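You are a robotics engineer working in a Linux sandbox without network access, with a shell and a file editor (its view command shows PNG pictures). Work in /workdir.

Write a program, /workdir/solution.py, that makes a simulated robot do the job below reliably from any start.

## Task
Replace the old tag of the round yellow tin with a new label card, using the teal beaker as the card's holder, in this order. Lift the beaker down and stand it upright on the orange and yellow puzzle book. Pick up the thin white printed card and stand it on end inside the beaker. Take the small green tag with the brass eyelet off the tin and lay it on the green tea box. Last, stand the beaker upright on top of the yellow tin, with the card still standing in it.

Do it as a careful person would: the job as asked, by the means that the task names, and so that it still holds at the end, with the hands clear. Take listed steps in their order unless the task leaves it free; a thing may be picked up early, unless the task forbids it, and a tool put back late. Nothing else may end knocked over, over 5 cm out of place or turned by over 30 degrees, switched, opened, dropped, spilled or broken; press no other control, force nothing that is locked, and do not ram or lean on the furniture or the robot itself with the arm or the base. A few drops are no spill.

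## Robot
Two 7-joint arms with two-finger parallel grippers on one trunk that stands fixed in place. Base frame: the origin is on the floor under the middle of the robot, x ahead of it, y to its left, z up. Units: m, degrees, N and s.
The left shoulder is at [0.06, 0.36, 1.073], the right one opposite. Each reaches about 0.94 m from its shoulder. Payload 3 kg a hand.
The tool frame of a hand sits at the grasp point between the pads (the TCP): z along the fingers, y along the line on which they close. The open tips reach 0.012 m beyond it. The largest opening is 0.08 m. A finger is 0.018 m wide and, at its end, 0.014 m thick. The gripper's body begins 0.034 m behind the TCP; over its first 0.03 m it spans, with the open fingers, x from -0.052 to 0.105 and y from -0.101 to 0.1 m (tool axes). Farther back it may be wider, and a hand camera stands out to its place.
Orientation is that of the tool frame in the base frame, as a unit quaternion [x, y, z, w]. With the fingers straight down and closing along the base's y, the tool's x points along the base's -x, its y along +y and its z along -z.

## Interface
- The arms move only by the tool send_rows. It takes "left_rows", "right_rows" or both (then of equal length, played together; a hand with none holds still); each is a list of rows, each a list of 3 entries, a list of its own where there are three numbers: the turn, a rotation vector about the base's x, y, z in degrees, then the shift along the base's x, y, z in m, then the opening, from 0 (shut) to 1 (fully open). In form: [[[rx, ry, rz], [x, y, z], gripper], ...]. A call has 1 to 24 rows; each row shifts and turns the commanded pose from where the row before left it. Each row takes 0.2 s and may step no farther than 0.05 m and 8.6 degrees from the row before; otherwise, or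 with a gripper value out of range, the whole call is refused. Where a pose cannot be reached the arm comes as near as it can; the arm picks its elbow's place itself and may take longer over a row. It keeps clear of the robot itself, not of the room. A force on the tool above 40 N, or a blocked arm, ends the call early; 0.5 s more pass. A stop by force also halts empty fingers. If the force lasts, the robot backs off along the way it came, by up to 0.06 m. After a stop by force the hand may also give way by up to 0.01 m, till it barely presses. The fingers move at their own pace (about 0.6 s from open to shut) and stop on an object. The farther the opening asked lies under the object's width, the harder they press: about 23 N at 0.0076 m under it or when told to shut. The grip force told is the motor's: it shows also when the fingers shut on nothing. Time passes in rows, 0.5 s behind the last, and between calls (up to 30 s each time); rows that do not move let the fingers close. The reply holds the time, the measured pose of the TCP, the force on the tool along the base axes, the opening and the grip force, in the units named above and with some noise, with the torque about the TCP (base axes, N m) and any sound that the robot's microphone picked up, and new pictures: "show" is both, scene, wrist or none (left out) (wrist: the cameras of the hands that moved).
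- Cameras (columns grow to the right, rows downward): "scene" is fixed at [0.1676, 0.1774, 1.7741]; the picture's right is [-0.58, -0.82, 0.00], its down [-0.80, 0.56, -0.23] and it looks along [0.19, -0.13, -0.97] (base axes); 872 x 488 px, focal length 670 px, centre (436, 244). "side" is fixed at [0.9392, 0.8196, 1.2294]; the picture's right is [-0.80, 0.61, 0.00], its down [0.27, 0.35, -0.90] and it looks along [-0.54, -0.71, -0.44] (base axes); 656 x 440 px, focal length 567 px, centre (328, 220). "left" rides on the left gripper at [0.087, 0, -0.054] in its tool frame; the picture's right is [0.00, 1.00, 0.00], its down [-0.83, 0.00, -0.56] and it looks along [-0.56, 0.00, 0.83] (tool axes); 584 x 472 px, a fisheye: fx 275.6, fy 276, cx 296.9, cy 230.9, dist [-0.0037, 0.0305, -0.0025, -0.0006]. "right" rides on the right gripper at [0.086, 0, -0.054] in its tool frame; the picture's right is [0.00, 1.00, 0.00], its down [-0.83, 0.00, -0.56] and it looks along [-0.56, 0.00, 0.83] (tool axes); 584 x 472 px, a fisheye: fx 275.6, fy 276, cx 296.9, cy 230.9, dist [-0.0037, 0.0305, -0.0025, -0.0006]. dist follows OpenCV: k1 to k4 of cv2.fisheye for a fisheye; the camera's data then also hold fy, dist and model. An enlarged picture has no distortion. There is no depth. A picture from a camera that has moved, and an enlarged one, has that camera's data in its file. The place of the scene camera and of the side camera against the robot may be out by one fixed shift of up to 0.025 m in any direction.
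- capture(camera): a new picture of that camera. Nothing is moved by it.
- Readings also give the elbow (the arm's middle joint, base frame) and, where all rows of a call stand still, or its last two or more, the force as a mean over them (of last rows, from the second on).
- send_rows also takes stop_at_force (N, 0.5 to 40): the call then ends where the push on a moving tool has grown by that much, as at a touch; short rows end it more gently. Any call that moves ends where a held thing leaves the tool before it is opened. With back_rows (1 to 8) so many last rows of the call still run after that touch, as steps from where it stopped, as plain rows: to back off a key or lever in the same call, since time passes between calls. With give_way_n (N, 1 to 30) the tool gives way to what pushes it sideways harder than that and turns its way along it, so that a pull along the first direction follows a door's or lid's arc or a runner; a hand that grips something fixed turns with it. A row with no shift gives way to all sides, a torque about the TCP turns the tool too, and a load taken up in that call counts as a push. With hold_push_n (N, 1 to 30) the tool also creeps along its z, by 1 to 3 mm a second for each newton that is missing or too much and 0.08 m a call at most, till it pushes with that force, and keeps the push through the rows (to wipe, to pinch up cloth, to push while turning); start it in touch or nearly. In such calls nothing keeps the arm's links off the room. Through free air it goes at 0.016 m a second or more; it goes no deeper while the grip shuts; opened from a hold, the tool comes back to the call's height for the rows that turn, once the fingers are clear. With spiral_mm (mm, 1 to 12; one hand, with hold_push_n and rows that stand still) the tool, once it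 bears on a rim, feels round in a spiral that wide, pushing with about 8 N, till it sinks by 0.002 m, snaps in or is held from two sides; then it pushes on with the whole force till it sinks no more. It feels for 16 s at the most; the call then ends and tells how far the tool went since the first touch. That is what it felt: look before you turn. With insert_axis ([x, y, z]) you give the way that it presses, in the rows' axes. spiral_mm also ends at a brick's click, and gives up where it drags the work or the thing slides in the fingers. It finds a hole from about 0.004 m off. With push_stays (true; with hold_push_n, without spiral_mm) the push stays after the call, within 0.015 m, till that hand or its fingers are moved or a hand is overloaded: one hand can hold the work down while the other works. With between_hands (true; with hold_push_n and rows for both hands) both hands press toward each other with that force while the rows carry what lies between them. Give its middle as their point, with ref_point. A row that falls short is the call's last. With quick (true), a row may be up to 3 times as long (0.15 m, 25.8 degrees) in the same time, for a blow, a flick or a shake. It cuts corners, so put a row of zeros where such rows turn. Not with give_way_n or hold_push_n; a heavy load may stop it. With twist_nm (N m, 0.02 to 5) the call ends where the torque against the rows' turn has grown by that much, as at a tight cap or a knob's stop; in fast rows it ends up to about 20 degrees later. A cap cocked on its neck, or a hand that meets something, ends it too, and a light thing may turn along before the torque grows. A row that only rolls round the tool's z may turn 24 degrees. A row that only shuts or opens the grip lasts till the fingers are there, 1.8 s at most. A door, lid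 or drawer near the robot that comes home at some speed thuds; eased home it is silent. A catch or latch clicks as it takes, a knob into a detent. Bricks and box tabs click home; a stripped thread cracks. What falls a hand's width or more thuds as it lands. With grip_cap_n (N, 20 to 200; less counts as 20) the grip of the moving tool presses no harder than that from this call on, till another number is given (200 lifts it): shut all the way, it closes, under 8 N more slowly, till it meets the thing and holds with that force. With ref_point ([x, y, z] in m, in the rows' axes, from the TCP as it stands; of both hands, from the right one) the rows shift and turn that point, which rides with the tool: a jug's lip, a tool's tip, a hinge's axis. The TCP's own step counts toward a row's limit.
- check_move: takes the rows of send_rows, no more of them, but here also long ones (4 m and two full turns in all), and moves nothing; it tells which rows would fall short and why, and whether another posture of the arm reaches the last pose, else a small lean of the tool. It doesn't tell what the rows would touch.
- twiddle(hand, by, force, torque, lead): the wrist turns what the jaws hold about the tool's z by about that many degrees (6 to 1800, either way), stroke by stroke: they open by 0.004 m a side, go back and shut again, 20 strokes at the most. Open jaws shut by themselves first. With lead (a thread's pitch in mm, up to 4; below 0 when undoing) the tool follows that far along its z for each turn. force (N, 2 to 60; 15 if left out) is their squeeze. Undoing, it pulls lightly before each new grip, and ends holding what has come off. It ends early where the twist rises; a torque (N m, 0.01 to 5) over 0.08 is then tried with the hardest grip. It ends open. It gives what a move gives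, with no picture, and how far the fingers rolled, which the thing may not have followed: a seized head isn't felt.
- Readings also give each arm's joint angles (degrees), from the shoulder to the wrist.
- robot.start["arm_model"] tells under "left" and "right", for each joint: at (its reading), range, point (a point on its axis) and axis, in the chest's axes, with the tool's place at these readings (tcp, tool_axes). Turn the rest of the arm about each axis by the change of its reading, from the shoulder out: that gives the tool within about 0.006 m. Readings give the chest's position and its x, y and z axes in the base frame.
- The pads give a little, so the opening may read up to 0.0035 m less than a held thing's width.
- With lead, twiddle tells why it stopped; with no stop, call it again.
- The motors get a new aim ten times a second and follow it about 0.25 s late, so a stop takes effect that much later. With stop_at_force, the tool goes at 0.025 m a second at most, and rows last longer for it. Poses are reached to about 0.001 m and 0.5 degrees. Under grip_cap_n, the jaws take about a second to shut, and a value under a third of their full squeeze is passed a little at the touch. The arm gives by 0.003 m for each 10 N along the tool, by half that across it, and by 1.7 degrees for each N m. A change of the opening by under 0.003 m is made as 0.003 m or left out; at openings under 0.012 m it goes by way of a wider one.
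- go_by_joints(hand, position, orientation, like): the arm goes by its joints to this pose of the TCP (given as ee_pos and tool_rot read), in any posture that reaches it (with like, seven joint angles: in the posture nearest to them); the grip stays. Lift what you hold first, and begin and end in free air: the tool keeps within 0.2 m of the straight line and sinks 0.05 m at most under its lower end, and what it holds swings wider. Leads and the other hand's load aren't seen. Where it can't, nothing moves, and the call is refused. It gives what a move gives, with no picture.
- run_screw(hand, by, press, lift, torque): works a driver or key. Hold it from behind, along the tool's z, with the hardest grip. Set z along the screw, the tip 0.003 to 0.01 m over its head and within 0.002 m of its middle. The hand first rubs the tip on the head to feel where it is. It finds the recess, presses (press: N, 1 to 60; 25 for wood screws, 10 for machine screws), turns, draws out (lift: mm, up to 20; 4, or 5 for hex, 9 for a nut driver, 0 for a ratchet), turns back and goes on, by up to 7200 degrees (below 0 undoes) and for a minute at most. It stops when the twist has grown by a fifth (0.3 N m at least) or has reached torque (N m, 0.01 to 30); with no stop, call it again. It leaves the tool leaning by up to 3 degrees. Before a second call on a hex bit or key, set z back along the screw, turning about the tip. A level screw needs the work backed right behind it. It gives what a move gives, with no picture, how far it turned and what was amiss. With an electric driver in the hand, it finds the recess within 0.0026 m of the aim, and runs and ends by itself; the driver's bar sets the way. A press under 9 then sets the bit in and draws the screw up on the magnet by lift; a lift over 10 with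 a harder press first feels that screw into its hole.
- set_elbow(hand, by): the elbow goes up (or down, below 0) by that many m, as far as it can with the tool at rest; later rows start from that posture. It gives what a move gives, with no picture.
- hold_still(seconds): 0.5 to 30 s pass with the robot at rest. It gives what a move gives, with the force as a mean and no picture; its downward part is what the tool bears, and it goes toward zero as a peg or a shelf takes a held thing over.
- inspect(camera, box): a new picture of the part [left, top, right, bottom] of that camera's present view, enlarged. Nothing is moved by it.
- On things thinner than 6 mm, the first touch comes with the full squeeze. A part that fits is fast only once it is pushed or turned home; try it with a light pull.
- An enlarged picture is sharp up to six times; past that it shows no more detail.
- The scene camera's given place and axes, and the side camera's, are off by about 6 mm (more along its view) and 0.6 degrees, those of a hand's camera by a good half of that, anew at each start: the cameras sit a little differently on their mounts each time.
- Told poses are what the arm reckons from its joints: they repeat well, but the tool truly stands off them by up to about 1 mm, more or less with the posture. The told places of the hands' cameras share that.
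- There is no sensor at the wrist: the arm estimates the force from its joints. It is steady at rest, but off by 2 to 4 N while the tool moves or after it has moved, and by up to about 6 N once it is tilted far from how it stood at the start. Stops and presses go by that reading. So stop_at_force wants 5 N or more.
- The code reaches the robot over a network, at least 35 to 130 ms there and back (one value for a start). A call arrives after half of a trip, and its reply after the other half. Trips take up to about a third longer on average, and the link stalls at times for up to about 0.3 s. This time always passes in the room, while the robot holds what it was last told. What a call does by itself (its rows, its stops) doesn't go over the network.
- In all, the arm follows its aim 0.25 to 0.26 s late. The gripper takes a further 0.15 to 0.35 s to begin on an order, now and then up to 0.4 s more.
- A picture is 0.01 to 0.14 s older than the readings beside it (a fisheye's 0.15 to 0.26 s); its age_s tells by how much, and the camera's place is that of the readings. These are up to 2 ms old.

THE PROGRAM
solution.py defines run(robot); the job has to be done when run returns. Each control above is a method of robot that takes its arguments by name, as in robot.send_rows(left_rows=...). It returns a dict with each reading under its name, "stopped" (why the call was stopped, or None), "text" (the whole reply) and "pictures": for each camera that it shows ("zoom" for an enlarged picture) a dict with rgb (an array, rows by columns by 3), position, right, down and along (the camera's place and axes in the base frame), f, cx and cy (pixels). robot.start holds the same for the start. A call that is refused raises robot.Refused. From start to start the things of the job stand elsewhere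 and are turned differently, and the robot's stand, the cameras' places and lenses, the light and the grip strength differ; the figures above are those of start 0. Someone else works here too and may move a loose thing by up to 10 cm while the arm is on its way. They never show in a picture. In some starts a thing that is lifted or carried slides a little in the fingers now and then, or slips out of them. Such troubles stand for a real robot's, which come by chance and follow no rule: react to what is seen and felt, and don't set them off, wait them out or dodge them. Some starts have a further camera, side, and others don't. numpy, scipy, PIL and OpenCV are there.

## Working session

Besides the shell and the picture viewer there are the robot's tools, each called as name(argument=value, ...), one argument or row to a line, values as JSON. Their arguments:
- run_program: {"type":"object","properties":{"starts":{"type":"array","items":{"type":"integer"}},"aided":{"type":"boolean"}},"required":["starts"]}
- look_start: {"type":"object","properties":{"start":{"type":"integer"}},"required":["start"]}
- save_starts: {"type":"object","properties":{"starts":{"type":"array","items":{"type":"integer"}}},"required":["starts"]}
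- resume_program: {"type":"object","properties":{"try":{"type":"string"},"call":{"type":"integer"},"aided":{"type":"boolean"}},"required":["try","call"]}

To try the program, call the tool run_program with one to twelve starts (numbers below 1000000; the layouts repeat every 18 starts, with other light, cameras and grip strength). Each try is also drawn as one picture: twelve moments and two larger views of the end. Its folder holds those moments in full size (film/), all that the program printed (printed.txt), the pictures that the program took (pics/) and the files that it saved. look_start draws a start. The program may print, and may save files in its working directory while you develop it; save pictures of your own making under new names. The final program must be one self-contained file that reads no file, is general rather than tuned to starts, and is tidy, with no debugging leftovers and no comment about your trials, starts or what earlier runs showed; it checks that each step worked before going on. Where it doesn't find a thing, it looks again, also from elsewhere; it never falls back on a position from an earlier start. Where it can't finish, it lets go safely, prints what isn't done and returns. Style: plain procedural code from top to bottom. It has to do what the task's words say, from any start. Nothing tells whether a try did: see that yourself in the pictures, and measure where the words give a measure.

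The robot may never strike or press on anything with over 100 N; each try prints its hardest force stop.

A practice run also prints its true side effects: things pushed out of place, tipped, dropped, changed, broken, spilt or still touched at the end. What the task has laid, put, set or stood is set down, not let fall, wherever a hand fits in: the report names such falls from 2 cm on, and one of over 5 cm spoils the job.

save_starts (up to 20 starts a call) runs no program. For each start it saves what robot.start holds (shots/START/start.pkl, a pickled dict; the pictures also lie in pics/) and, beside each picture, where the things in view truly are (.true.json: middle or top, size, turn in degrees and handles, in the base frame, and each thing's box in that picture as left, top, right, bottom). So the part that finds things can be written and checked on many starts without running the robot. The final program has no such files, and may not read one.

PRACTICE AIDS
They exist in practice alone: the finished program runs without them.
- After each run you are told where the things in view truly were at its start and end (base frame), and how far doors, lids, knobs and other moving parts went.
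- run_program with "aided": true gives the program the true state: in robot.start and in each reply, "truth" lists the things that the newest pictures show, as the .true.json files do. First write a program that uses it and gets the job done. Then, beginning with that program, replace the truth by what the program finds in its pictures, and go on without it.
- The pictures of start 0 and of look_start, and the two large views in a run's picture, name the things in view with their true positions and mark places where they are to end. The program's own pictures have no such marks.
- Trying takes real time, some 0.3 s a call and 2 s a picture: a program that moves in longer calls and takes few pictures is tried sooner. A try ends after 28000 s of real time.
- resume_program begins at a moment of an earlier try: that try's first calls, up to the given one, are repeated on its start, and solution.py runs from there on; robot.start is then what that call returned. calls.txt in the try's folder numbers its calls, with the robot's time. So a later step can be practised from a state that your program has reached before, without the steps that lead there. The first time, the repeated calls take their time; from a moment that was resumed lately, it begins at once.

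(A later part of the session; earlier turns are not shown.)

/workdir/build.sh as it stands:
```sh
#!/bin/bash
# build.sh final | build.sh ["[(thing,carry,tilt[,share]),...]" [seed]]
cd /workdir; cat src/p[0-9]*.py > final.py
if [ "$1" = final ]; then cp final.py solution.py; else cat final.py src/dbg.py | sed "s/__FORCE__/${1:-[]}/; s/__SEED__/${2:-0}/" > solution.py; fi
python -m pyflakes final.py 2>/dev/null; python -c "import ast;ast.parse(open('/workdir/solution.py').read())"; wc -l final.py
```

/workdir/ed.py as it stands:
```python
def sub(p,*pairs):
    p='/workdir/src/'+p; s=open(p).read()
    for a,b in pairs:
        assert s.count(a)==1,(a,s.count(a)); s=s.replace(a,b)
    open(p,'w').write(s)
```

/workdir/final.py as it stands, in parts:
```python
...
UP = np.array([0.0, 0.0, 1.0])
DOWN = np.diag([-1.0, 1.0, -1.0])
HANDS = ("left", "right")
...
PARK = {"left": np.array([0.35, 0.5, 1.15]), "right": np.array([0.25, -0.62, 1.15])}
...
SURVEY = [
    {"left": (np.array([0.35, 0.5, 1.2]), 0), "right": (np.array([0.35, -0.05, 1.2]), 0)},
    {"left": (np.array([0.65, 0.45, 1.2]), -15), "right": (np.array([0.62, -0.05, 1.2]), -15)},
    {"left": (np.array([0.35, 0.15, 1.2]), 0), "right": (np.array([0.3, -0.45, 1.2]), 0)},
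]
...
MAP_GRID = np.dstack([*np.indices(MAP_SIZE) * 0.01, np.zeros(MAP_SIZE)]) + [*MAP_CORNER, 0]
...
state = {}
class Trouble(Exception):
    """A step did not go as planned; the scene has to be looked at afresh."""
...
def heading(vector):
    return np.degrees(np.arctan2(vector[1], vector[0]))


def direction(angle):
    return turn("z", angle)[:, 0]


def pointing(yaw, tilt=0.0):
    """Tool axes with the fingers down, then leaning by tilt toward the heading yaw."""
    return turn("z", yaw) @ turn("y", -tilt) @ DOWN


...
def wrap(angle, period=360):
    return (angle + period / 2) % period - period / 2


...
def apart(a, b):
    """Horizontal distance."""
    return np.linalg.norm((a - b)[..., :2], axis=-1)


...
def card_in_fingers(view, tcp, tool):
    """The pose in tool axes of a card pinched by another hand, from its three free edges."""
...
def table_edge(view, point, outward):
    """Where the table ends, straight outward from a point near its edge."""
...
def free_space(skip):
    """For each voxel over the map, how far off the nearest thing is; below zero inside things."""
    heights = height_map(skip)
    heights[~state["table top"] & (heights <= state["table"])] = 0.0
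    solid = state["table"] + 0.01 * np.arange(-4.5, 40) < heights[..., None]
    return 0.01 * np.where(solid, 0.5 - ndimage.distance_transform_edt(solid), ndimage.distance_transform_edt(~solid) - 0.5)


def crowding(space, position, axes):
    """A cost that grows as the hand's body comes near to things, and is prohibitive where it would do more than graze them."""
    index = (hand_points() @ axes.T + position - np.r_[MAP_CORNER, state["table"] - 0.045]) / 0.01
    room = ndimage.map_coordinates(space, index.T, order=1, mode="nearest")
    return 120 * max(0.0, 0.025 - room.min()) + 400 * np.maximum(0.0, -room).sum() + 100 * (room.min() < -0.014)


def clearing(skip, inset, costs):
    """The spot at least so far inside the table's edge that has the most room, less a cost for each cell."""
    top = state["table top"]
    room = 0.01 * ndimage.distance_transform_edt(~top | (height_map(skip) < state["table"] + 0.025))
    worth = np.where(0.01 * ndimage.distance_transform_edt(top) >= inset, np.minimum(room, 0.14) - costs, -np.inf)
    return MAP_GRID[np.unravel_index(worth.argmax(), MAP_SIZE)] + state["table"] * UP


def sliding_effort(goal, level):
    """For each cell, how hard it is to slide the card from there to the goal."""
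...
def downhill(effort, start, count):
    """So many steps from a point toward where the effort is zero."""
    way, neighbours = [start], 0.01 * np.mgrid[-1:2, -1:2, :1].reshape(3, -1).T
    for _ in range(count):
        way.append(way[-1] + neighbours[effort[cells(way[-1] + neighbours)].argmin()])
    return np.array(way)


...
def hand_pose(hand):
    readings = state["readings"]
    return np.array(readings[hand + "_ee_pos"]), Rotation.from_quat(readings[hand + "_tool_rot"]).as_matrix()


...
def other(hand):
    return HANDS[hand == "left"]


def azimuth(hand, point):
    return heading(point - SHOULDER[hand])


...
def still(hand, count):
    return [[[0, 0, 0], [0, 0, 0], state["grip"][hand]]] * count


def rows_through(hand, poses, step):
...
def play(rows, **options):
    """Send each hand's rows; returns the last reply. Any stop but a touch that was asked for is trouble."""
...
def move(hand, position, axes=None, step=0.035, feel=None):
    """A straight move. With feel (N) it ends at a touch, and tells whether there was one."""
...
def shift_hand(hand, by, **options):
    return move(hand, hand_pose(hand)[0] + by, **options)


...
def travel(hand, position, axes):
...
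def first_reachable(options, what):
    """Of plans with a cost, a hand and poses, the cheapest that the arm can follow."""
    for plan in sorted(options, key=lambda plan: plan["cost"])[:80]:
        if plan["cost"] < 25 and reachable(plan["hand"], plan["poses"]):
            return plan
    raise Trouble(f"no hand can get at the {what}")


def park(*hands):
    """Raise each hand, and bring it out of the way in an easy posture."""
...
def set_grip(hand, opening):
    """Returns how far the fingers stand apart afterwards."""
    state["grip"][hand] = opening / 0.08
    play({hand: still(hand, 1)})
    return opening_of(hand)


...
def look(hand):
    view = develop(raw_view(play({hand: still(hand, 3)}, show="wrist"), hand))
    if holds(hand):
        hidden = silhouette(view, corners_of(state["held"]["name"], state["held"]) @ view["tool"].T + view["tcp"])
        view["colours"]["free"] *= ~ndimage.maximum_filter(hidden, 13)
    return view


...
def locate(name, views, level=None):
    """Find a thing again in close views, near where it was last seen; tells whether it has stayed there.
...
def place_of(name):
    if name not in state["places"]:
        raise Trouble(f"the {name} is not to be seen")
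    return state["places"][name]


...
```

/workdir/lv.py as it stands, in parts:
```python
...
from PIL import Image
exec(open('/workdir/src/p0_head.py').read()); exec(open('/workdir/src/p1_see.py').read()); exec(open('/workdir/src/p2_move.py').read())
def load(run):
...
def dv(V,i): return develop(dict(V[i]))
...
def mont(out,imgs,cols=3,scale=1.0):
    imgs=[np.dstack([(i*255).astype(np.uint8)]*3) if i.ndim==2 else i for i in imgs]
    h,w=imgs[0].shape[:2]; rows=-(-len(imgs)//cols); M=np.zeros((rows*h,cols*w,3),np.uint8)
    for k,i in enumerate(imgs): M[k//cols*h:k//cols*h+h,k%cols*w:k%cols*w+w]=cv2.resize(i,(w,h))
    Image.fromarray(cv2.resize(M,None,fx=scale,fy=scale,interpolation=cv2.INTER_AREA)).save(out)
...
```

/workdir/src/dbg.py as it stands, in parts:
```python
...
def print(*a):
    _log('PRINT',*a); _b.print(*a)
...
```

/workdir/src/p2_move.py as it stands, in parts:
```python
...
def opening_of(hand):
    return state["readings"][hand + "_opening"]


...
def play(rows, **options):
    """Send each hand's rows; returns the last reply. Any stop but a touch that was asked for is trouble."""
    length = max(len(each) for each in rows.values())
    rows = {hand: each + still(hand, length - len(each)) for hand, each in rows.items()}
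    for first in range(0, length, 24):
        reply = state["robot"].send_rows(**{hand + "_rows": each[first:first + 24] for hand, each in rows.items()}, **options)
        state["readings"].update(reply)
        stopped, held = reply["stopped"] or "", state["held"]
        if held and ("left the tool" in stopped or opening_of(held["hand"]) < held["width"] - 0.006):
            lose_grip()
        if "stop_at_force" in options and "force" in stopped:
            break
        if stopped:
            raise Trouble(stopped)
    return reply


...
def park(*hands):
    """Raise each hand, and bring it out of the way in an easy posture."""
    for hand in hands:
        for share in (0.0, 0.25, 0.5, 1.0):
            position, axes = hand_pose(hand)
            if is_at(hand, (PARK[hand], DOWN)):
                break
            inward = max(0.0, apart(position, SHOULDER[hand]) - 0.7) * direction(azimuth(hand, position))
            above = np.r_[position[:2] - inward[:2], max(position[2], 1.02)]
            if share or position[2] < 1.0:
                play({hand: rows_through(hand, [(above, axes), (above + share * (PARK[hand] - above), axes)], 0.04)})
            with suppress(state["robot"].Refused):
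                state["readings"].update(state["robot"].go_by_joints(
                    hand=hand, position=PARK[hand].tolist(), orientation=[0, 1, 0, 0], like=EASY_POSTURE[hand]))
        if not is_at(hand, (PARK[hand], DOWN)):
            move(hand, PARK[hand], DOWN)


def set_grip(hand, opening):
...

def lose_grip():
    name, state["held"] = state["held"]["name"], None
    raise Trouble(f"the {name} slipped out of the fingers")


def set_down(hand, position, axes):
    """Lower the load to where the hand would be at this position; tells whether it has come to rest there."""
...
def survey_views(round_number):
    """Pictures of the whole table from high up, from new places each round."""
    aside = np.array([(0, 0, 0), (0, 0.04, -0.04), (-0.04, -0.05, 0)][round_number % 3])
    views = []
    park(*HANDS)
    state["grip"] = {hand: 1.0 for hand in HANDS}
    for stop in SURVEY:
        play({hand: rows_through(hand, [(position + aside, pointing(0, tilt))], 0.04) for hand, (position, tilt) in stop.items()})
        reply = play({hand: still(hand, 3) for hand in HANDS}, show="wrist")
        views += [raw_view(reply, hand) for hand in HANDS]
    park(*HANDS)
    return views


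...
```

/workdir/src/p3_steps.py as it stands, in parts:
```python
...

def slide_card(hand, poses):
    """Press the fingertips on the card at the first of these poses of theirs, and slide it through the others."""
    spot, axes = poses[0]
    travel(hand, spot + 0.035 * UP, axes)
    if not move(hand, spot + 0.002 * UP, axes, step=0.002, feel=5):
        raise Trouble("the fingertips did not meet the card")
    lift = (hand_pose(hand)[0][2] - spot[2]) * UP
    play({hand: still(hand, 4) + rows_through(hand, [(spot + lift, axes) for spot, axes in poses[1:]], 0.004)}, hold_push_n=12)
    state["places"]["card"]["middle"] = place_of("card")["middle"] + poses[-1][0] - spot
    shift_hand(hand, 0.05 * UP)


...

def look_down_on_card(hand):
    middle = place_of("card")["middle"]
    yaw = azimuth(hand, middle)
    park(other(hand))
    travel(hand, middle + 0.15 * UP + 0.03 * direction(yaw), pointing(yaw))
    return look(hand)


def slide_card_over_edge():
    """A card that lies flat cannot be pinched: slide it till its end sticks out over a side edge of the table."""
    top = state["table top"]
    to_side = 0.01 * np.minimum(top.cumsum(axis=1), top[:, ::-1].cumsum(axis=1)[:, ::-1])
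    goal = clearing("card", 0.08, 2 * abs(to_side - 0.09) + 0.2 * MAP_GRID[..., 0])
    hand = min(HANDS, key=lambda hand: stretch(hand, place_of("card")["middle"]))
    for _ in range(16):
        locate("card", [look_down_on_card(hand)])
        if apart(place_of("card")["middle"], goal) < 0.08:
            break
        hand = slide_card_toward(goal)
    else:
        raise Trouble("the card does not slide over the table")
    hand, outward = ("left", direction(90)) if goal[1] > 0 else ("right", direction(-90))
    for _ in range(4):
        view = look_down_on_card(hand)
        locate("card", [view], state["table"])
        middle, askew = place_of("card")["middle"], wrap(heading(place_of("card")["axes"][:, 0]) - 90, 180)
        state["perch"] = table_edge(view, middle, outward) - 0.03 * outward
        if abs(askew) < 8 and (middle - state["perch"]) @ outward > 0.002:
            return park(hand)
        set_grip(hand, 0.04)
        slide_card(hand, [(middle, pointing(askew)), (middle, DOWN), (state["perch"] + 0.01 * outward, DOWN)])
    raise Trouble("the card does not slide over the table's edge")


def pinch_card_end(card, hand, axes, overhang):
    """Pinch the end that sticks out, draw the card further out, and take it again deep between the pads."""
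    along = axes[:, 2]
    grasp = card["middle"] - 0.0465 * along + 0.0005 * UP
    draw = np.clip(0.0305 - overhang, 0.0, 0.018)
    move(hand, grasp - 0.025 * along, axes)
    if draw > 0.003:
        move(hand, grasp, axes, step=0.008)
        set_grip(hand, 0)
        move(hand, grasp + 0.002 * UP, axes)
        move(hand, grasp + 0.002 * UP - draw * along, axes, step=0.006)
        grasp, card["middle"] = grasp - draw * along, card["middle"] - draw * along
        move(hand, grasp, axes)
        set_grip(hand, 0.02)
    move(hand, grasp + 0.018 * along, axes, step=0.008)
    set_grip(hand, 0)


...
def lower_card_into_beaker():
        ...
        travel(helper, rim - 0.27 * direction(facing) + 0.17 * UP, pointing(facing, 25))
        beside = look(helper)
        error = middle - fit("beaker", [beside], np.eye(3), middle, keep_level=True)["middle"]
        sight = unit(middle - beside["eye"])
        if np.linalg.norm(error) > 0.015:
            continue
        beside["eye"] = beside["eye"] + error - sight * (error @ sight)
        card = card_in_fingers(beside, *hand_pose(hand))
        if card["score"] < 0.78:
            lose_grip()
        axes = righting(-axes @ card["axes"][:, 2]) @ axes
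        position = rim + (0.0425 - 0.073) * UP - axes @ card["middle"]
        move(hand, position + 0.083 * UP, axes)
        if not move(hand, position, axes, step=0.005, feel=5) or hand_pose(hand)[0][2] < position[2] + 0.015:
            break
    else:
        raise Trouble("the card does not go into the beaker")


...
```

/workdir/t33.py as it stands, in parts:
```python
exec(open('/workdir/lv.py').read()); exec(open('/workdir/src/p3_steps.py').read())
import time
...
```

```bash
cd /workdir && python - <<'EOF'
from ed import sub
s=open('src/p3_steps.py').read()
a=s.index('def slide_card(hand, poses):'); b=s.index('def pinch_card_end(')
s=s[:a]+'''def look_down_on_card(hand):
    middle = place_of("card")["middle"]
    yaw = azimuth(hand, middle)
    park(other(hand))
    travel(hand, middle + 0.15 * UP + 0.03 * direction(yaw), pointing(yaw))
    return look(hand)


def slide_card(hand, poses):
    """Press the fingertips on the card at the first of these poses of theirs, and slide it through the others."""
    spot, axes = poses[0]
    travel(hand, spot + 0.045 * UP, axes)
    if not move(hand, spot + 0.002 * UP, axes, step=0.002, feel=5) or hand_pose(hand)[0][2] > spot[2] + 0.018:
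        raise Trouble("the fingertips did not meet the card")
    start = hand_pose(hand)[0]
    rows = rows_through(hand, [(point - spot + start, axes) for point, axes in poses[1:]], 0.004)
    with suppress(Trouble):
        play({hand: still(hand, 4) + rows}, hold_push_n=10)
    state["places"]["card"]["middle"] = place_of("card")["middle"] + (hand_pose(hand)[0] - start) * [1, 1, 0]
    shift_hand(hand, 0.05 * UP)


def slide_card_toward(hand, goal):
    """Slide the card a stretch further over the table, round what is in the way."""
    card, space, options = place_of("card"), free_space("card"), []
    way = downhill(sliding_effort(goal, card["middle"][2]), card["middle"], 8)[::2]
    for swing, offset in product(range(-180, 180, 15), product((0, -0.028, 0.028), (0, -0.014, 0.014), [0])):
        axes, spots = pointing(azimuth(hand, way[0]) + swing), way + card["axes"] @ offset
        options.append({
            "hand": hand, "way": [(spot, axes) for spot in spots],
            "poses": [(spots[0] + 0.15 * UP, axes)] + [(spot + 0.004 * UP, axes) for spot in spots],
            "cost": abs(swing) / 200 + 20 * np.linalg.norm(offset) + max(crowding(space, spot + 0.005 * UP, axes) for spot in spots)})
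    plan = first_reachable(options, "card")
    set_grip(hand, 0)
    slide_card(hand, plan["way"])


def slide_card_over_edge():
    """A card that lies flat cannot be pinched: slide it till its end sticks out over a side edge of the table."""
    top = state["table top"]
    to_side = 0.01 * np.minimum(top.cumsum(axis=1), top[:, ::-1].cumsum(axis=1)[:, ::-1])
    goal = clearing("card", 0.08, 2 * abs(to_side - 0.09) + 0.2 * abs(MAP_GRID[..., 0] - 0.36))
    outward = direction(90 * np.sign(goal[1]))
    for _ in range(20):
        hand = HANDS[int(place_of("card")["middle"][1] < 0)]
        view = look_down_on_card(hand)
        if apart(place_of("card")["middle"], goal) > 0.08:
            locate("card", [view])
            slide_card_toward(hand, goal)
            continue
        locate("card", [view], state["table"])
        middle, askew = place_of("card")["middle"], wrap(heading(place_of("card")["axes"][:, 0]) - 90, 180)
        state["perch"] = table_edge(view, middle, outward) - 0.03 * outward
        if abs(askew) < 8 and (middle - state["perch"]) @ outward > 0.002:
            return park(hand)
        set_grip(hand, 0.04)
        slide_card(hand, [(middle, pointing(askew)), (middle, DOWN), (state["perch"] + 0.01 * outward, DOWN)])
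    raise Trouble("the card does not slide to the table's edge")


'''+s[b:]
open('src/p3_steps.py','w').write(s)
EOF
./build.sh "[('card',1,0,0.25),('card',1,0,0.35)]" 1
```

```text
1339 final.py
```

run_program(
  starts=[2,8],
  aided=true,
)

```text
start 2: the program ran to its end; ended at 673 s after 318 calls; force stops 6, the hardest at 40 N; side effects: none; picture: runs/021_start2/film.png
truly, at the start (base frame, m): picnic beaker middle [0.48, 0.345, 0.755], turned -90.0 degrees; puzzle book middle [0.373, -0.324, 0.634], turned -82.0 degrees; code card middle [0.53, 0.125, 0.76], turned -90.0 degrees; tarp tab with an open eyelet middle [0.745, 0.151, 0.687], turned -90.0 degrees; tea box middle [0.48, 0.345, 0.667], turned -90.0 degrees; mint tin middle [0.745, 0.151, 0.655], turned -90.0 degrees; fan rotor middle [0.821, -0.319, 0.996], turned to 0.0 degrees (shut 0.0, open 360.0); cordless fan middle [0.822, -0.314, 0.867], turned -98.0 degrees; speaker key middle [0.762, -0.066, 0.716], slid to -0.0 (shut 0.0, open 0.003); candles box middle [0.53, 0.125, 0.695], turned -90.0 degrees
truly, at the end (base frame, m): picnic beaker middle [0.747, 0.15, 0.73], turned -104.0 degrees; puzzle book middle [0.373, -0.324, 0.634], turned -82.0 degrees; code card middle [0.749, 0.15, 0.735], turned 172.0 degrees; tarp tab with an open eyelet middle [0.482, 0.345, 0.712], turned -90.0 degrees; tea box middle [0.48, 0.345, 0.667], turned -90.0 degrees; mint tin middle [0.745, 0.151, 0.655], turned -90.0 degrees
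truly, parts that move: fan rotor turns from 0 (shut) to 360 (open) degrees: 0 at the start, 0 to 0 on the way, 0 at the end; speaker key slides from 0 (shut) to 3 (open) mm: -0 at the start, -0 to -0 on the way, -0 at the end; fan speed key slides from 0 (shut) to 3 (open) mm: -0 at the start, -0 to -0 on the way, -0 at the end
Trouble: the card slipped out of the fingers
Trouble: the card slipped out of the fingers

start 8: the program ran to its end; ended at 681 s after 304 calls; force stops 4, the hardest at 40 N; side effects: none; picture: runs/021_start8/film.png
truly, at the start (base frame, m): picnic beaker middle [0.53, 0.295, 0.755], turned -90.0 degrees; puzzle book middle [0.423, -0.374, 0.634], turned -82.0 degrees; code card middle [0.58, 0.075, 0.76], turned -90.0 degrees; tarp tab with an open eyelet middle [0.795, 0.101, 0.687], turned -90.0 degrees; tea box middle [0.53, 0.295, 0.667], turned -90.0 degrees; mint tin middle [0.795, 0.101, 0.655], turned -90.0 degrees; fan rotor middle [0.871, -0.369, 0.996], turned to 0.0 degrees (shut 0.0, open 360.0); cordless fan middle [0.872, -0.363, 0.867], turned -98.0 degrees; speaker key middle [0.812, -0.115, 0.716], slid to -0.0 (shut 0.0, open 0.003); snack packet middle [0.506, -0.205, 0.64], turned -65.0 degrees; candles box middle [0.58, 0.075, 0.695], turned -90.0 degrees; leather handbag middle [0.662, -0.392, 0.717], turned -140.0 degrees; portable speaker middle [0.812, -0.115, 0.672], turned -98.0 degrees
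truly, at the end (base frame, m): picnic beaker middle [0.421, -0.373, 0.688], turned -147.0 degrees; puzzle book middle [0.423, -0.374, 0.634], turned -82.0 degrees; code card middle [0.367, 0.467, 0.63], turned -89.0 degrees; tarp tab with an open eyelet middle [0.795, 0.101, 0.687], turned -90.0 degrees; tea box middle [0.53, 0.295, 0.667], turned -90.0 degrees; mint tin middle [0.795, 0.101, 0.655], turned -90.0 degrees
truly, parts that move: fan rotor turns from 0 (shut) to 360 (open) degrees: 0 at the start, 0 to 0 on the way, 0 at the end; speaker key slides from 0 (shut) to 3 (open) mm: -0 at the start, -0 to -0 on the way, -0 at the end; fan speed key slides from 0 (shut) to 3 (open) mm: -0 at the start, -0 to -0 on the way, -0 at the end
Trouble: the card slipped out of the fingers
Trouble: no hand can get at the card
Trouble: no hand can get at the card
Trouble: no hand can get at the card
Trouble: no hand can get at the card
Trouble: no hand can get at the card
Trouble: no hand can get at the card
Trouble: no hand can get at the card
Trouble: no hand can get at the card
Not done: stand the card in the beaker
Not done: lay the tag on the tea box
Not done: stand the beaker on the tin
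```

```bash
cd /workdir && cat > cs.sh <<'EOF'
#!/bin/bash
# cs.sh NNN [pattern] [lines]: what happened after the forced drop
for d in $(ls -d /workdir/runs/$1_start* | sort -V); do echo "== $(basename $d)"; awk '/FORCED/{f=1} f' $d/log.txt | grep -E "${2:-PRINT|locate card|40 N|SOUND|table_edge|card_in|card_top|take_hold|let_go}" | sed 's/first_reachable . //; s/stopped in row/row/; s/(the readings.*//; s/ lean 0.0//; s/ [0-9.]*s$//; s/TRUE //' | cut -c1-130 | head -${3:-30}; done
EOF
chmod +x cs.sh; ./cs.sh 021
```

```text
== 021_start2
[ 124.6] PRINT Trouble: the card slipped out of the fingers
[ 171.6] locate card .  -> True [ 0.4301 -0.0287  0.6297] yaw 131.6 s 1.00 err [ 0.1 -1.7 -0.3]
[ 182.9] STOP call 75 row 8 (right hand): the force on the tool passed its limit at 40 N 
[ 189.4] locate card .  -> True [ 0.4312 -0.024   0.6296] yaw 131.8 s 1.00 err [ 0.2 -1.  -0.4]
[ 199.6] STOP call 85 row 8 (right hand): the force on the tool passed its limit at 40 N 
[ 206.4] locate card .  -> True [ 0.4323 -0.0183  0.6298] yaw 132.2 s 1.00 err [ 0.3 -1.3 -0.2]
[ 216.6] STOP call 95 row 8 (right hand): the force on the tool passed its limit at 40 N 
[ 223.4] locate card .  -> True [ 0.4331 -0.014   0.6298] yaw 132.1 s 1.00 err [ 0.1 -1.  -0.2]
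[ 233.6] STOP call 105 row 9 (right hand): the force on the tool passed its limit at 40 N 
[ 240.4] locate card .  -> True [ 0.4346 -0.005   0.6301] yaw 131.9 s 1.00 err [ 0.6 -1.   0.1]
[ 250.8] STOP call 115 row 10 (right hand): the force on the tool passed its limit at 40 N 
[ 267.3] locate card .  -> True [0.4372 0.0074 0.6307] yaw 131.8 s 1.00 err [ 0.2 -0.6  0.7]
[ 293.4] locate card .  -> True [0.4287 0.0827 0.6305] yaw 132.1 s 1.00 err [ 0.7 -0.3  0.5]
[ 300.4] STOP call 137 row 18 (left hand): the force on the tool passed its limit at 40 N 
[ 315.6] locate card .  -> True [0.403  0.1528 0.6306] yaw 132.4 s 1.00 err [-0.  -0.2  0.6]
[ 338.9] locate card .  -> True [0.3352 0.2293 0.6307] yaw 133.0 s 0.99 err [0.2 0.3 0.7]
[ 360.6] locate card .  -> True [0.3264 0.2996 0.6302] yaw 133.9 s 1.00 err [0.4 0.6 0.2]
[ 382.6] locate card .  -> True [0.3258 0.3694 0.6303] yaw 135.2 s 1.00 err [-0.2  0.4  0.3]
[ 404.3] locate card . 0.6312548226849092  -> True [0.3267 0.4413 0.6313] yaw 137.1 s 1.00 err [-0.3  0.3  1.3]
[ 404.3] table_edge . [0.3267 0.4413 0.6313] [0. 1. 0.]  -> [0.3267 0.5403 0.6313] 
[ 424.5] locate card . 0.6312548226849092  -> False [0.3271 0.4869 0.6313] yaw 104.9 s 1.00 err [-0.9 -0.1  1.3]
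[ 424.5] table_edge . [0.3271 0.4869 0.6313] [0. 1. 0.]  -> [0.3271 0.5419 0.6313] 
[ 440.4] locate card . 0.6312548226849092  -> True [0.3273 0.5058 0.6313] yaw 95.9 s 1.00 err [-0.7 -0.2  1.3]
[ 440.4] table_edge . [0.3273 0.5058 0.6313] [0. 1. 0.]  -> [0.3273 0.5418 0.6313] 
[ 455.4] locate card . 0.6312548226849092  -> True [0.3266 0.5151 0.6313] yaw 92.5 s 1.00 err [-0.4  0.1  1.3]
[ 455.4] table_edge . [0.3266 0.5151 0.6313] [0. 1. 0.]  -> [0.3266 0.5421 0.6313] 
[ 466.8] locate card .  -> True [0.3271 0.515  0.6302] yaw 92.5 s 1.00 err [ 0.1 -0.   0.2]
[ 483.9] take_hold left card  -> None 
[ 504.0] card_in_fingers . [ 0.373  -0.3276  0.838 ] z[ 0.  0. -1.]y[0.43 0.9  0.  ]  -> [-0.0016  0.      0.044 ] yaw 0.0 lean 0.
[ 504.0] PRINT Trouble: the card slipped out of the fingers
== 021_start8
[ 128.5] PRINT Trouble: the card slipped out of the fingers
[ 174.2] locate card .  -> True [ 0.4836 -0.069   0.6303] yaw 126.7 s 1.00 err [-0.4  0.   0.3]
[ 185.0] STOP call 75 row 15 (right hand): the force on the tool passed its limit at 40 N 
[ 192.8] locate card .  -> True [ 0.4852 -0.0427  0.6299] yaw 127.2 s 1.00 err [-0.8  0.3 -0.1]
[ 203.0] STOP call 85 row 14 (right hand): the force on the tool passed its limit at 40 N 
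[ 210.6] locate card .  -> True [ 0.4813 -0.0236  0.63  ] yaw 126.0 s 1.00 err [-0.7  0.4  0. ]
[ 220.7] STOP call 94 row 20 (right hand): the force on the tool passed its limit at 40 N 
[ 238.2] locate card .  -> True [0.482  0.0154 0.6301] yaw 125.8 s 1.00 err [0.  1.4 0.1]
[ 262.5] locate card .  -> True [0.4752 0.0849 0.6297] yaw 123.9 s 1.00 err [-0.8  0.9 -0.3]
[ 284.8] locate card .  -> True [0.4095 0.159  0.63  ] yaw 123.0 s 0.99 err [-0.5  1.  -0. ]
[ 307.5] locate card .  -> True [0.364  0.2307 0.6298] yaw 120.9 s 1.00 err [ 0.   0.7 -0.2]
[ 328.3] locate card .  -> True [0.3649 0.3049 0.6297] yaw 117.7 s 1.00 err [-0.1  0.9 -0.3]
[ 343.8] STOP call 149 row 2 (left hand): the force on the tool passed its limit at 40 N 
[ 348.9] locate card . 0.6290471534810379  -> True [0.3656 0.3672 0.629 ] yaw 118.2 s 1.00 err [-0.4  1.2 -1. ]
[ 348.9] table_edge . [0.3656 0.3672 0.629 ] [0. 1. 0.]  -> [0.3656 0.4922 0.629 ] 
[ 368.6] locate card . 0.6290471534810379  -> False [0.3651 0.4415 0.629 ] yaw 97.8 s 1.00 err [-0.9  0.5 -1. ]
[ 368.6] table_edge . [0.3651 0.4415 0.629 ] [0. 1. 0.]  -> [0.3651 0.4935 0.629 ] 
[ 383.4] locate card . 0.6290471534810379  -> True [0.3655 0.4605 0.629 ] yaw 92.9 s 1.00 err [-0.5  0.5 -1. ]
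[ 383.4] table_edge . [0.3655 0.4605 0.629 ] [0. 1. 0.]  -> [0.3655 0.4925 0.629 ] 
[ 396.7] locate card . 0.6290471534810379  -> True [0.3662 0.4676 0.629 ] yaw 90.9 s 1.00 err [-0.8  0.6 -1. ]
[ 396.7] table_edge . [0.3662 0.4676 0.629 ] [0. 1. 0.]  -> [0.3662 0.4926 0.629 ] 
[ 401.1] PRINT Trouble: no hand can get at the card
[ 438.3] locate card . 0.6290471534810379  -> True [0.3661 0.4674 0.629 ] yaw 90.9 s 1.00 err [-0.9  0.4 -1. ]
[ 438.3] table_edge . [0.3661 0.4674 0.629 ] [0. 1. 0.]  -> [0.3661 0.4924 0.629 ] 
[ 441.8] PRINT Trouble: no hand can get at the card
[ 479.3] locate card . 0.6290471534810379  -> True [0.3663 0.4673 0.629 ] yaw 90.8 s 0.99 err [-0.7  0.3 -1. ]
[ 479.3] table_edge . [0.3663 0.4673 0.629 ] [0. 1. 0.]  -> [0.3663 0.4923 0.629 ] 
[ 482.8] PRINT Trouble: no hand can get at the card
[ 520.7] locate card . 0.6290471534810379  -> True [0.3662 0.4673 0.629 ] yaw 90.8 s 1.00 err [-0.8  0.3 -1. ]
[ 520.7] table_edge . [0.3662 0.4673 0.629 ] [0. 1. 0.]  -> [0.3662 0.4923 0.629 ] 
```

```bash
cd /workdir && awk '/\[ 483.9\]/{f=1} f' runs/021_start2/log.txt | grep -vE "search|^\S+ \S+ move" | sed 's/stopped in row/row/; s/ [0-9.]*s$//; s/ q \[.*//' | cut -c1-170 | head -42; echo; awk '/\[ 396.7\] table_edge/{f=1} f' runs/021_start8/log.txt | grep check | head -3 | cut -c1-220
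```

```text
[ 483.9] set_grip left 0  -> 0.0008 
[ 483.9] take_hold left card  -> None 
[ 490.3] travel left [0.3264 0.5301 0.7609] z[ 0.  0. -1.]y[-0.5   0.86  0.  ]  -> None at [0.3261 0.5311 0.76  ]
[ 498.4] travel left [ 0.3723 -0.327   0.8379] z[ 0.  0. -1.]y[0.42 0.91 0.  ]  -> None at [ 0.3736 -0.3266  0.8384]
[ 499.8] VIEW 37 left
[ 499.8] locate beaker . 0.6892645600268562  -> True [ 0.3735 -0.3266  0.6893] yaw 0.2 lean 0.0 s 0.63 TRUE err [-0.5  0.4  1.3]
[ 502.8] travel right [ 0.2594 -0.5713  0.9093] z[ 0.18  0.38 -0.91]y[-0.91  0.42  0.  ]  -> None at [ 0.2597 -0.5714  0.9093]
[ 504.0] VIEW 38 right
[ 504.0] card_in_fingers . [ 0.373  -0.3276  0.838 ] z[ 0.  0. -1.]y[0.43 0.9  0.  ]  -> [-0.0016  0.      0.044 ] yaw 0.0 lean 0.4 s 0.72 
[ 504.0] PRINT Trouble: the card slipped out of the fingers
[ 504.0] SOUND heard: thud
[ 505.7] set_grip left 0.0128  -> 0.0127 
[ 508.2] set_grip right 0.012  -> 0.012 
[ 518.5] park left right  -> None at [0.3502 0.5    1.15  ]
[ 523.2] VIEW 39 left
[ 523.2] VIEW 40 right
[ 526.8] VIEW 41 left
[ 526.8] VIEW 42 right
[ 531.5] VIEW 43 left
[ 531.5] VIEW 44 right
[ 534.9] park left right  -> None at [0.3502 0.5    1.1498]
[ 534.9] survey 2  -> None table 0.6313 book [ 0.3713 -0.325   0.6358] yaw -82.1 lean 0.0 s 0.79 | tin [0.7426 0.148  0.6563] yaw -1.0 lean 0.0 s 0.67 | tea box [0.4791 0
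[ 534.9] park right  -> None at [ 0.2504 -0.6201  1.1499]
[ 549.2] set_grip left 0.012  -> 0.012 
[ 557.0] travel left [ 0.3721 -0.327   0.878 ] z[ 0.  0. -1.]y[0.91 0.41 0.  ]  -> None at [ 0.3733 -0.3284  0.8773]
[ 558.3] VIEW 46 left
[ 558.3] locate beaker . 0.6892741785904641  -> True [ 0.3735 -0.3261  0.6893] yaw -0.0 lean 0.0 s 0.70 TRUE err [-0.5  0.9  1.3]
[ 558.3] card_top_edge . [ 0.3735 -0.3261  0.6893] yaw -0.0 lean 0.0 s 0.70  -> [ 0.3714 -0.3307  0.7318] yaw 156.0 s 2.32 
[ 560.5] travel left [ 0.3735 -0.3261  0.8393] z[ 0.  0. -1.]y[0.41 0.91 0.  ]  -> None at [ 0.3731 -0.3267  0.8395]
[ 561.8] VIEW 47 left
[ 561.8] locate beaker . 0.6892741785904641  -> True [ 0.3735 -0.3262  0.6893] yaw 0.7 lean 0.0 s 0.65 TRUE err [-0.5  0.8  1.3]
[ 561.8] card_top_edge . [ 0.3735 -0.3262  0.6893] yaw 0.7 lean 0.0 s 0.65  -> [ 0.3719 -0.3299  0.7348] yaw 156.0 s 3.49 
[ 568.5] set_grip left 0  -> 0.0008 
[ 568.5] take_hold left card  -> None 
[ 572.8] set_grip left 0.008  -> 0.0075 
[ 572.8] let_go 0.008  -> None 
[ 577.2] VIEW 48 left
[ 577.2] locate beaker . 0.6892741785904641  -> True [ 0.372  -0.3292  0.6893] yaw 0.5 lean 0.0 s 0.68 TRUE err [ 0.  -0.2  1.3]
[ 577.2] card_top_edge . [ 0.372  -0.3292  0.6893] yaw 0.5 lean 0.0 s 0.68  -> [ 0.3712 -0.331   0.7273] yaw 156.0 s 3.08 
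[ 582.2] park left right  -> None at [0.35   0.5002 1.1501]
[ 582.2] first_reachable . tag  -> plan left cost 0.41   z [ 0.  0. -1.] y [0.04 1.   0.  ] 
[ 582.2] park right  -> None at [ 0.2502 -0.62    1.1501]

[ 401.1] check right hand would fall short: row 1, 2, 3, 4, 5, 6 (row 1: the arm is stretched; short by 0.085 m and 5.0 degrees; another posture of the arm reaches the last pose)
[ 401.1] check left hand would fall short: row 6 (row 6: the arm is stretched; short by 0.008 m and 1.0 degrees; no clear posture reaches the last pose from here; it does with the tool 
[ 401.1] check right hand would fall short: row 1, 2, 3, 4, 5, 6 (row 1: the arm is stretched; short by 0.085 m and 5.0 degrees; another posture of the arm reaches the last pose)
```

```bash
cd /workdir && echo "scores:" $(grep -h "card_in_fingers" runs/0{09,1?,2?}_*/log.txt | grep -o "s 0\.[0-9]*\|s 1\.[0-9]*" | awk '{print $2}' | sort -n | tr '\n' ' '); echo "z:" $(grep -h "card_in_fingers" runs/0{09,1?,2?}_*/log.txt | sed 's/.*-> \[//; s/\].*//' | awk '{print $3}' | sort -n | tr '\n' ' '); echo "openings with card:"; for f in runs/01?_*/log.txt runs/02?_*/log.txt; do awk '/take_hold .* card/{f=1} /let_go|PRINT|FORCED/{f=0} f' $f | grep -E "move|travel" | grep -o " o [0-9.]*"; done | sort | uniq -c; echo "empty, shut:"; grep -h "step': 0.002, 'feel': 5" runs/02?_*/log.txt | grep -o " o [0-9.]*" | sort | uniq -c; python - <<'EOF'
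exec(open('/workdir/lv.py').read())
V=load('021_start2'); 
v=dv(V,38); p=card_in_fingers(v,np.array([0.373,-0.3276,0.838]),V[37]['tool'])
print(p['middle'],p['score'])
mont('v/a.png',[V[38]['rgb'],V[37]['rgb']],2,1)
EOF
```

```text
scores: 0.72 0.90 0.93 0.99 0.99 1.14 1.17 1.18 1.21 1.23 1.23 1.24 1.25 1.25 1.26 1.26 1.27 1.28 1.28 1.28 1.29
z: 0.0268 0.0268 0.028 0.028 0.028 0.028 0.028 0.0284 0.0288 0.0288 0.0288 0.0288 0.0288 0.0296 0.0296 0.03 0.0304 0.0312 0.0312 0.0392 0.044
openings with card:
      1  o 0.0
     36  o 0.0006
     25  o 0.0007
     62  o 0.0008
      7  o 0.0009
      1  o 0.0795
      2  o 0.0797
      2  o 0.0798
      5  o 0.0799
      6  o 0.08
empty, shut:
     32  o 0.0
      1  o 0.0008
      1  o 0.008
      1  o 0.012
      6  o 0.04
[-0.0012  0.      0.0472] 0.71967995
```

View /workdir/v/a.png

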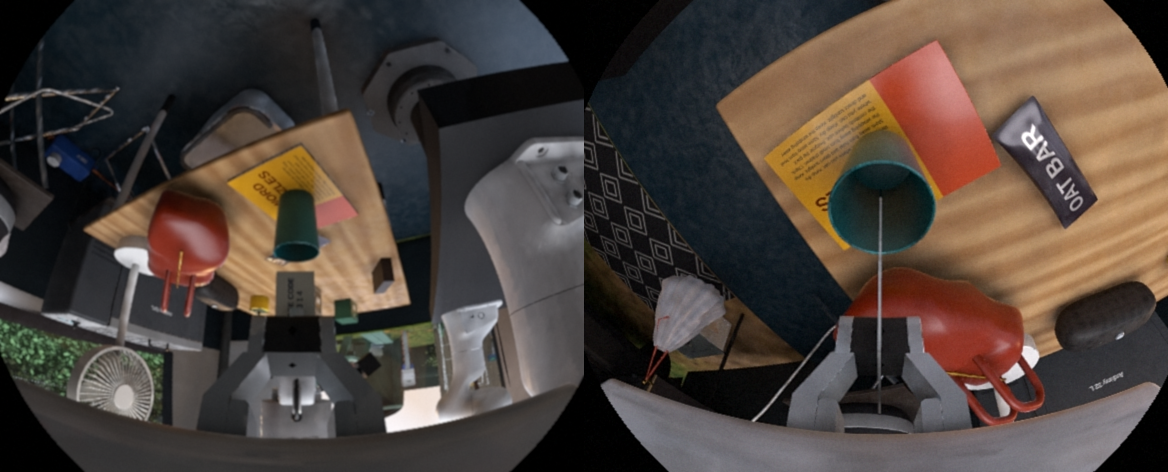

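```bash
cd /workdir && python - <<'EOF'
from ed import sub
sub('p2_move.py',
('''        if held and ("left the tool" in stopped or opening_of(held["hand"]) < held["width"] - 0.006):
            lose_grip()
''','''        if held and ("left the tool" in stopped or opening_of(held["hand"]) < max(held["width"] - 0.006, 0.00025)):
            state["held"] = None
            raise Trouble(f"the {held['name']} is no longer in the fingers")
'''),
('''def lose_grip():
    name, state["held"] = state["held"]["name"], None
    raise Trouble(f"the {name} slipped out of the fingers")


''',''),
('''    """Raise each hand, and bring it out of the way in an easy posture."""
''','''    """Raise each hand, and bring it out of the way in an easy posture; it opens with its next move."""
'''),
('''            move(hand, PARK[hand], DOWN)
''','''            move(hand, PARK[hand], DOWN)
        state["grip"][hand] = 1.0
'''),
('''    state["grip"] = {hand: 1.0 for hand in HANDS}
    for stop in SURVEY''','''    for stop in SURVEY'''))
sub('p3_steps.py',
('''        if card["score"] < 0.78:
            lose_grip()
''','''        if card["score"] < 0.78:  # not seen well: go by how it was taken
            card = {"axes": np.eye(3), "middle": state["held"]["middle"]}
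'''))
sub('dbg.py',('''            lose_grip()''','''            state['held']=None; raise Trouble('forced slip')'''))
EOF
./build.sh "[('beaker',1,45)]" 2
```

```text
1335 final.py
```

run_program(
  starts=[0,4,6,9],
  aided=true,
)

```text
start 0: the program ran to its end; ended at 300 s after 138 calls; force stops 0; side effects: none; picture: runs/022_start0/film.png
truly, at the start (base frame, m): picnic beaker middle [0.48, 0.445, 0.755], turned -90.0 degrees; puzzle book middle [0.373, -0.224, 0.634], turned -82.0 degrees; code card middle [0.53, 0.225, 0.76], turned -90.0 degrees; tarp tab with an open eyelet middle [0.745, 0.251, 0.687], turned -90.0 degrees; tea box middle [0.48, 0.445, 0.667], turned -90.0 degrees; mint tin middle [0.745, 0.251, 0.655], turned -90.0 degrees; fan rotor middle [0.821, -0.219, 0.996], turned to 0.0 degrees (shut 0.0, open 360.0); cordless fan middle [0.822, -0.214, 0.867], turned -98.0 degrees; speaker key middle [0.762, 0.034, 0.716], slid to -0.0 (shut 0.0, open 0.003)
truly, at the end (base frame, m): picnic beaker middle [0.747, 0.252, 0.73], turned -118.0 degrees; puzzle book middle [0.373, -0.224, 0.634], turned -82.0 degrees; code card middle [0.747, 0.252, 0.747], turned -164.0 degrees; tarp tab with an open eyelet middle [0.481, 0.445, 0.712], turned -90.0 degrees; tea box middle [0.48, 0.445, 0.667], turned -90.0 degrees; mint tin middle [0.745, 0.25, 0.655], turned -90.0 degrees
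truly, parts that move: fan rotor turns from 0 (shut) to 360 (open) degrees: 0 at the start, 0 to 0 on the way, 0 at the end; speaker key slides from 0 (shut) to 3 (open) mm: -0 at the start, -0 to -0 on the way, -0 at the end; fan speed key slides from 0 (shut) to 3 (open) mm: -0 at the start, -0 to -0 on the way, -0 at the end
Trouble: forced slip

start 4: the program ran to its end; ended at 563 s after 222 calls; force stops 0; side effects: none; picture: runs/022_start4/film.png
truly, at the start (base frame, m): picnic beaker middle [0.48, 0.345, 0.755], turned -90.0 degrees; puzzle book middle [0.373, -0.324, 0.634], turned -82.0 degrees; code card middle [0.53, 0.125, 0.76], turned -90.0 degrees; tarp tab with an open eyelet middle [0.745, 0.151, 0.687], turned -90.0 degrees; tea box middle [0.48, 0.345, 0.667], turned -90.0 degrees; mint tin middle [0.745, 0.151, 0.655], turned -90.0 degrees; candles box middle [0.53, 0.125, 0.695], turned -90.0 degrees; fan rotor middle [0.821, -0.319, 0.996], turned to 0.0 degrees (shut 0.0, open 360.0)
truly, at the end (base frame, m): picnic beaker middle [0.373, -0.325, 0.688], turned -8.0 degrees; puzzle book middle [0.373, -0.324, 0.634], turned -82.0 degrees; code card middle [0.523, 0.132, 0.76], turned -104.0 degrees; tarp tab with an open eyelet middle [0.745, 0.151, 0.687], turned -90.0 degrees; tea box middle [0.48, 0.345, 0.667], turned -90.0 degrees; mint tin middle [0.745, 0.151, 0.655], turned -90.0 degrees
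truly, parts that move: fan rotor turns from 0 (shut) to 360 (open) degrees: 0 at the start, 0 to 0 on the way, 0 at the end; speaker key slides from 0 (shut) to 3 (open) mm: -0 at the start, -0 to -0 on the way, -0 at the end; fan speed key slides from 0 (shut) to 3 (open) mm: -0 at the start, -0 to -0 on the way, -0 at the end
Trouble: forced slip
Trouble: the right hand cannot reach [0.504 0.058 0.8  ]
Trouble: the right hand cannot reach [0.503 0.058 0.8  ]
Trouble: the right hand cannot reach [0.503 0.058 0.8  ]
Trouble: the right hand cannot reach [0.503 0.058 0.801]
Trouble: the right hand cannot reach [0.503 0.058 0.8  ]
Trouble: the right hand cannot reach [0.503 0.058 0.801]
Trouble: the right hand cannot reach [0.503 0.058 0.8  ]
Trouble: the right hand cannot reach [0.503 0.058 0.801]
Not done: stand the card in the beaker
Not done: lay the tag on the tea box
Not done: stand the beaker on the tin

start 6: the program ran to its end; ended at 307 s after 144 calls; force stops 0; side effects: none; picture: runs/022_start6/film.png
truly, at the start (base frame, m): picnic beaker middle [0.48, 0.395, 0.755], turned -90.0 degrees; puzzle book middle [0.373, -0.274, 0.634], turned -82.0 degrees; code card middle [0.53, 0.175, 0.76], turned -90.0 degrees; tarp tab with an open eyelet middle [0.745, 0.201, 0.687], turned -90.0 degrees; tea box middle [0.48, 0.395, 0.667], turned -90.0 degrees; mint tin middle [0.745, 0.201, 0.655], turned -90.0 degrees; fan rotor middle [0.821, -0.269, 0.996], turned to 0.0 degrees (shut 0.0, open 360.0); speaker key middle [0.762, -0.015, 0.716], slid to -0.0 (shut 0.0, open 0.003); cordless fan middle [0.822, -0.263, 0.867], turned -98.0 degrees; candles box middle [0.53, 0.175, 0.695], turned -90.0 degrees; portable speaker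 middle [0.762, -0.015, 0.672], turned -98.0 degrees
truly, at the end (base frame, m): picnic beaker middle [0.747, 0.201, 0.73], turned -108.0 degrees; puzzle book middle [0.373, -0.274, 0.634], turned -82.0 degrees; code card middle [0.747, 0.2, 0.735], turned -98.0 degrees; tarp tab with an open eyelet middle [0.482, 0.395, 0.712], turned -90.0 degrees; tea box middle [0.48, 0.395, 0.667], turned -90.0 degrees; mint tin middle [0.745, 0.201, 0.655], turned -90.0 degrees
truly, parts that move: fan rotor turns from 0 (shut) to 360 (open) degrees: 0 at the start, 0 to 0 on the way, 0 at the end; speaker key slides from 0 (shut) to 3 (open) mm: -0 at the start, -0 to -0 on the way, -0 at the end; fan speed key slides from 0 (shut) to 3 (open) mm: -0 at the start, -0 to -0 on the way, -0 at the end
Trouble: the left hand cannot reach [0.458 0.27  0.842]

start 9: the program ran to its end; ended at 430 s after 198 calls; force stops 0; side effects: none; picture: runs/022_start9/film.png
truly, at the start (base frame, m): picnic beaker middle [0.53, 0.395, 0.755], turned -90.0 degrees; puzzle book middle [0.423, -0.274, 0.634], turned -82.0 degrees; code card middle [0.58, 0.175, 0.76], turned -90.0 degrees; tarp tab with an open eyelet middle [0.795, 0.201, 0.687], turned -90.0 degrees; tea box middle [0.53, 0.395, 0.667], turned -90.0 degrees; mint tin middle [0.795, 0.201, 0.655], turned -90.0 degrees; fan rotor middle [0.871, -0.269, 0.996], turned to 0.0 degrees (shut 0.0, open 360.0); cordless fan middle [0.872, -0.263, 0.867], turned -98.0 degrees; speaker key middle [0.812, -0.015, 0.716], slid to -0.0 (shut 0.0, open 0.003); portable speaker middle [0.812, -0.015, 0.672], turned -98.0 degrees; candles box middle [0.58, 0.175, 0.695], turned -90.0 degrees; snack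 packet middle [0.506, -0.105, 0.64], turned -65.0 degrees
truly, at the end (base frame, m): picnic beaker middle [0.803, 0.197, 0.73], turned -140.0 degrees; puzzle book middle [0.423, -0.274, 0.634], turned -82.0 degrees; code card middle [0.803, 0.197, 0.747], turned 41.0 degrees; tarp tab with an open eyelet middle [0.531, 0.396, 0.712], turned -90.0 degrees; tea box middle [0.53, 0.395, 0.667], turned -90.0 degrees; mint tin middle [0.795, 0.201, 0.655], turned -90.0 degrees
truly, parts that move: fan rotor turns from 0 (shut) to 360 (open) degrees: 0 at the start, 0 to 0 on the way, 0 at the end; speaker key slides from 0 (shut) to 3 (open) mm: -0 at the start, -0 to -0 on the way, -0 at the end; fan speed key slides from 0 (shut) to 3 (open) mm: -0 at the start, -0 to -0 on the way, -0 at the end
Trouble: forced slip
Trouble: the beaker had to be laid in the open first
Trouble: the tag is no longer in the fingers
```

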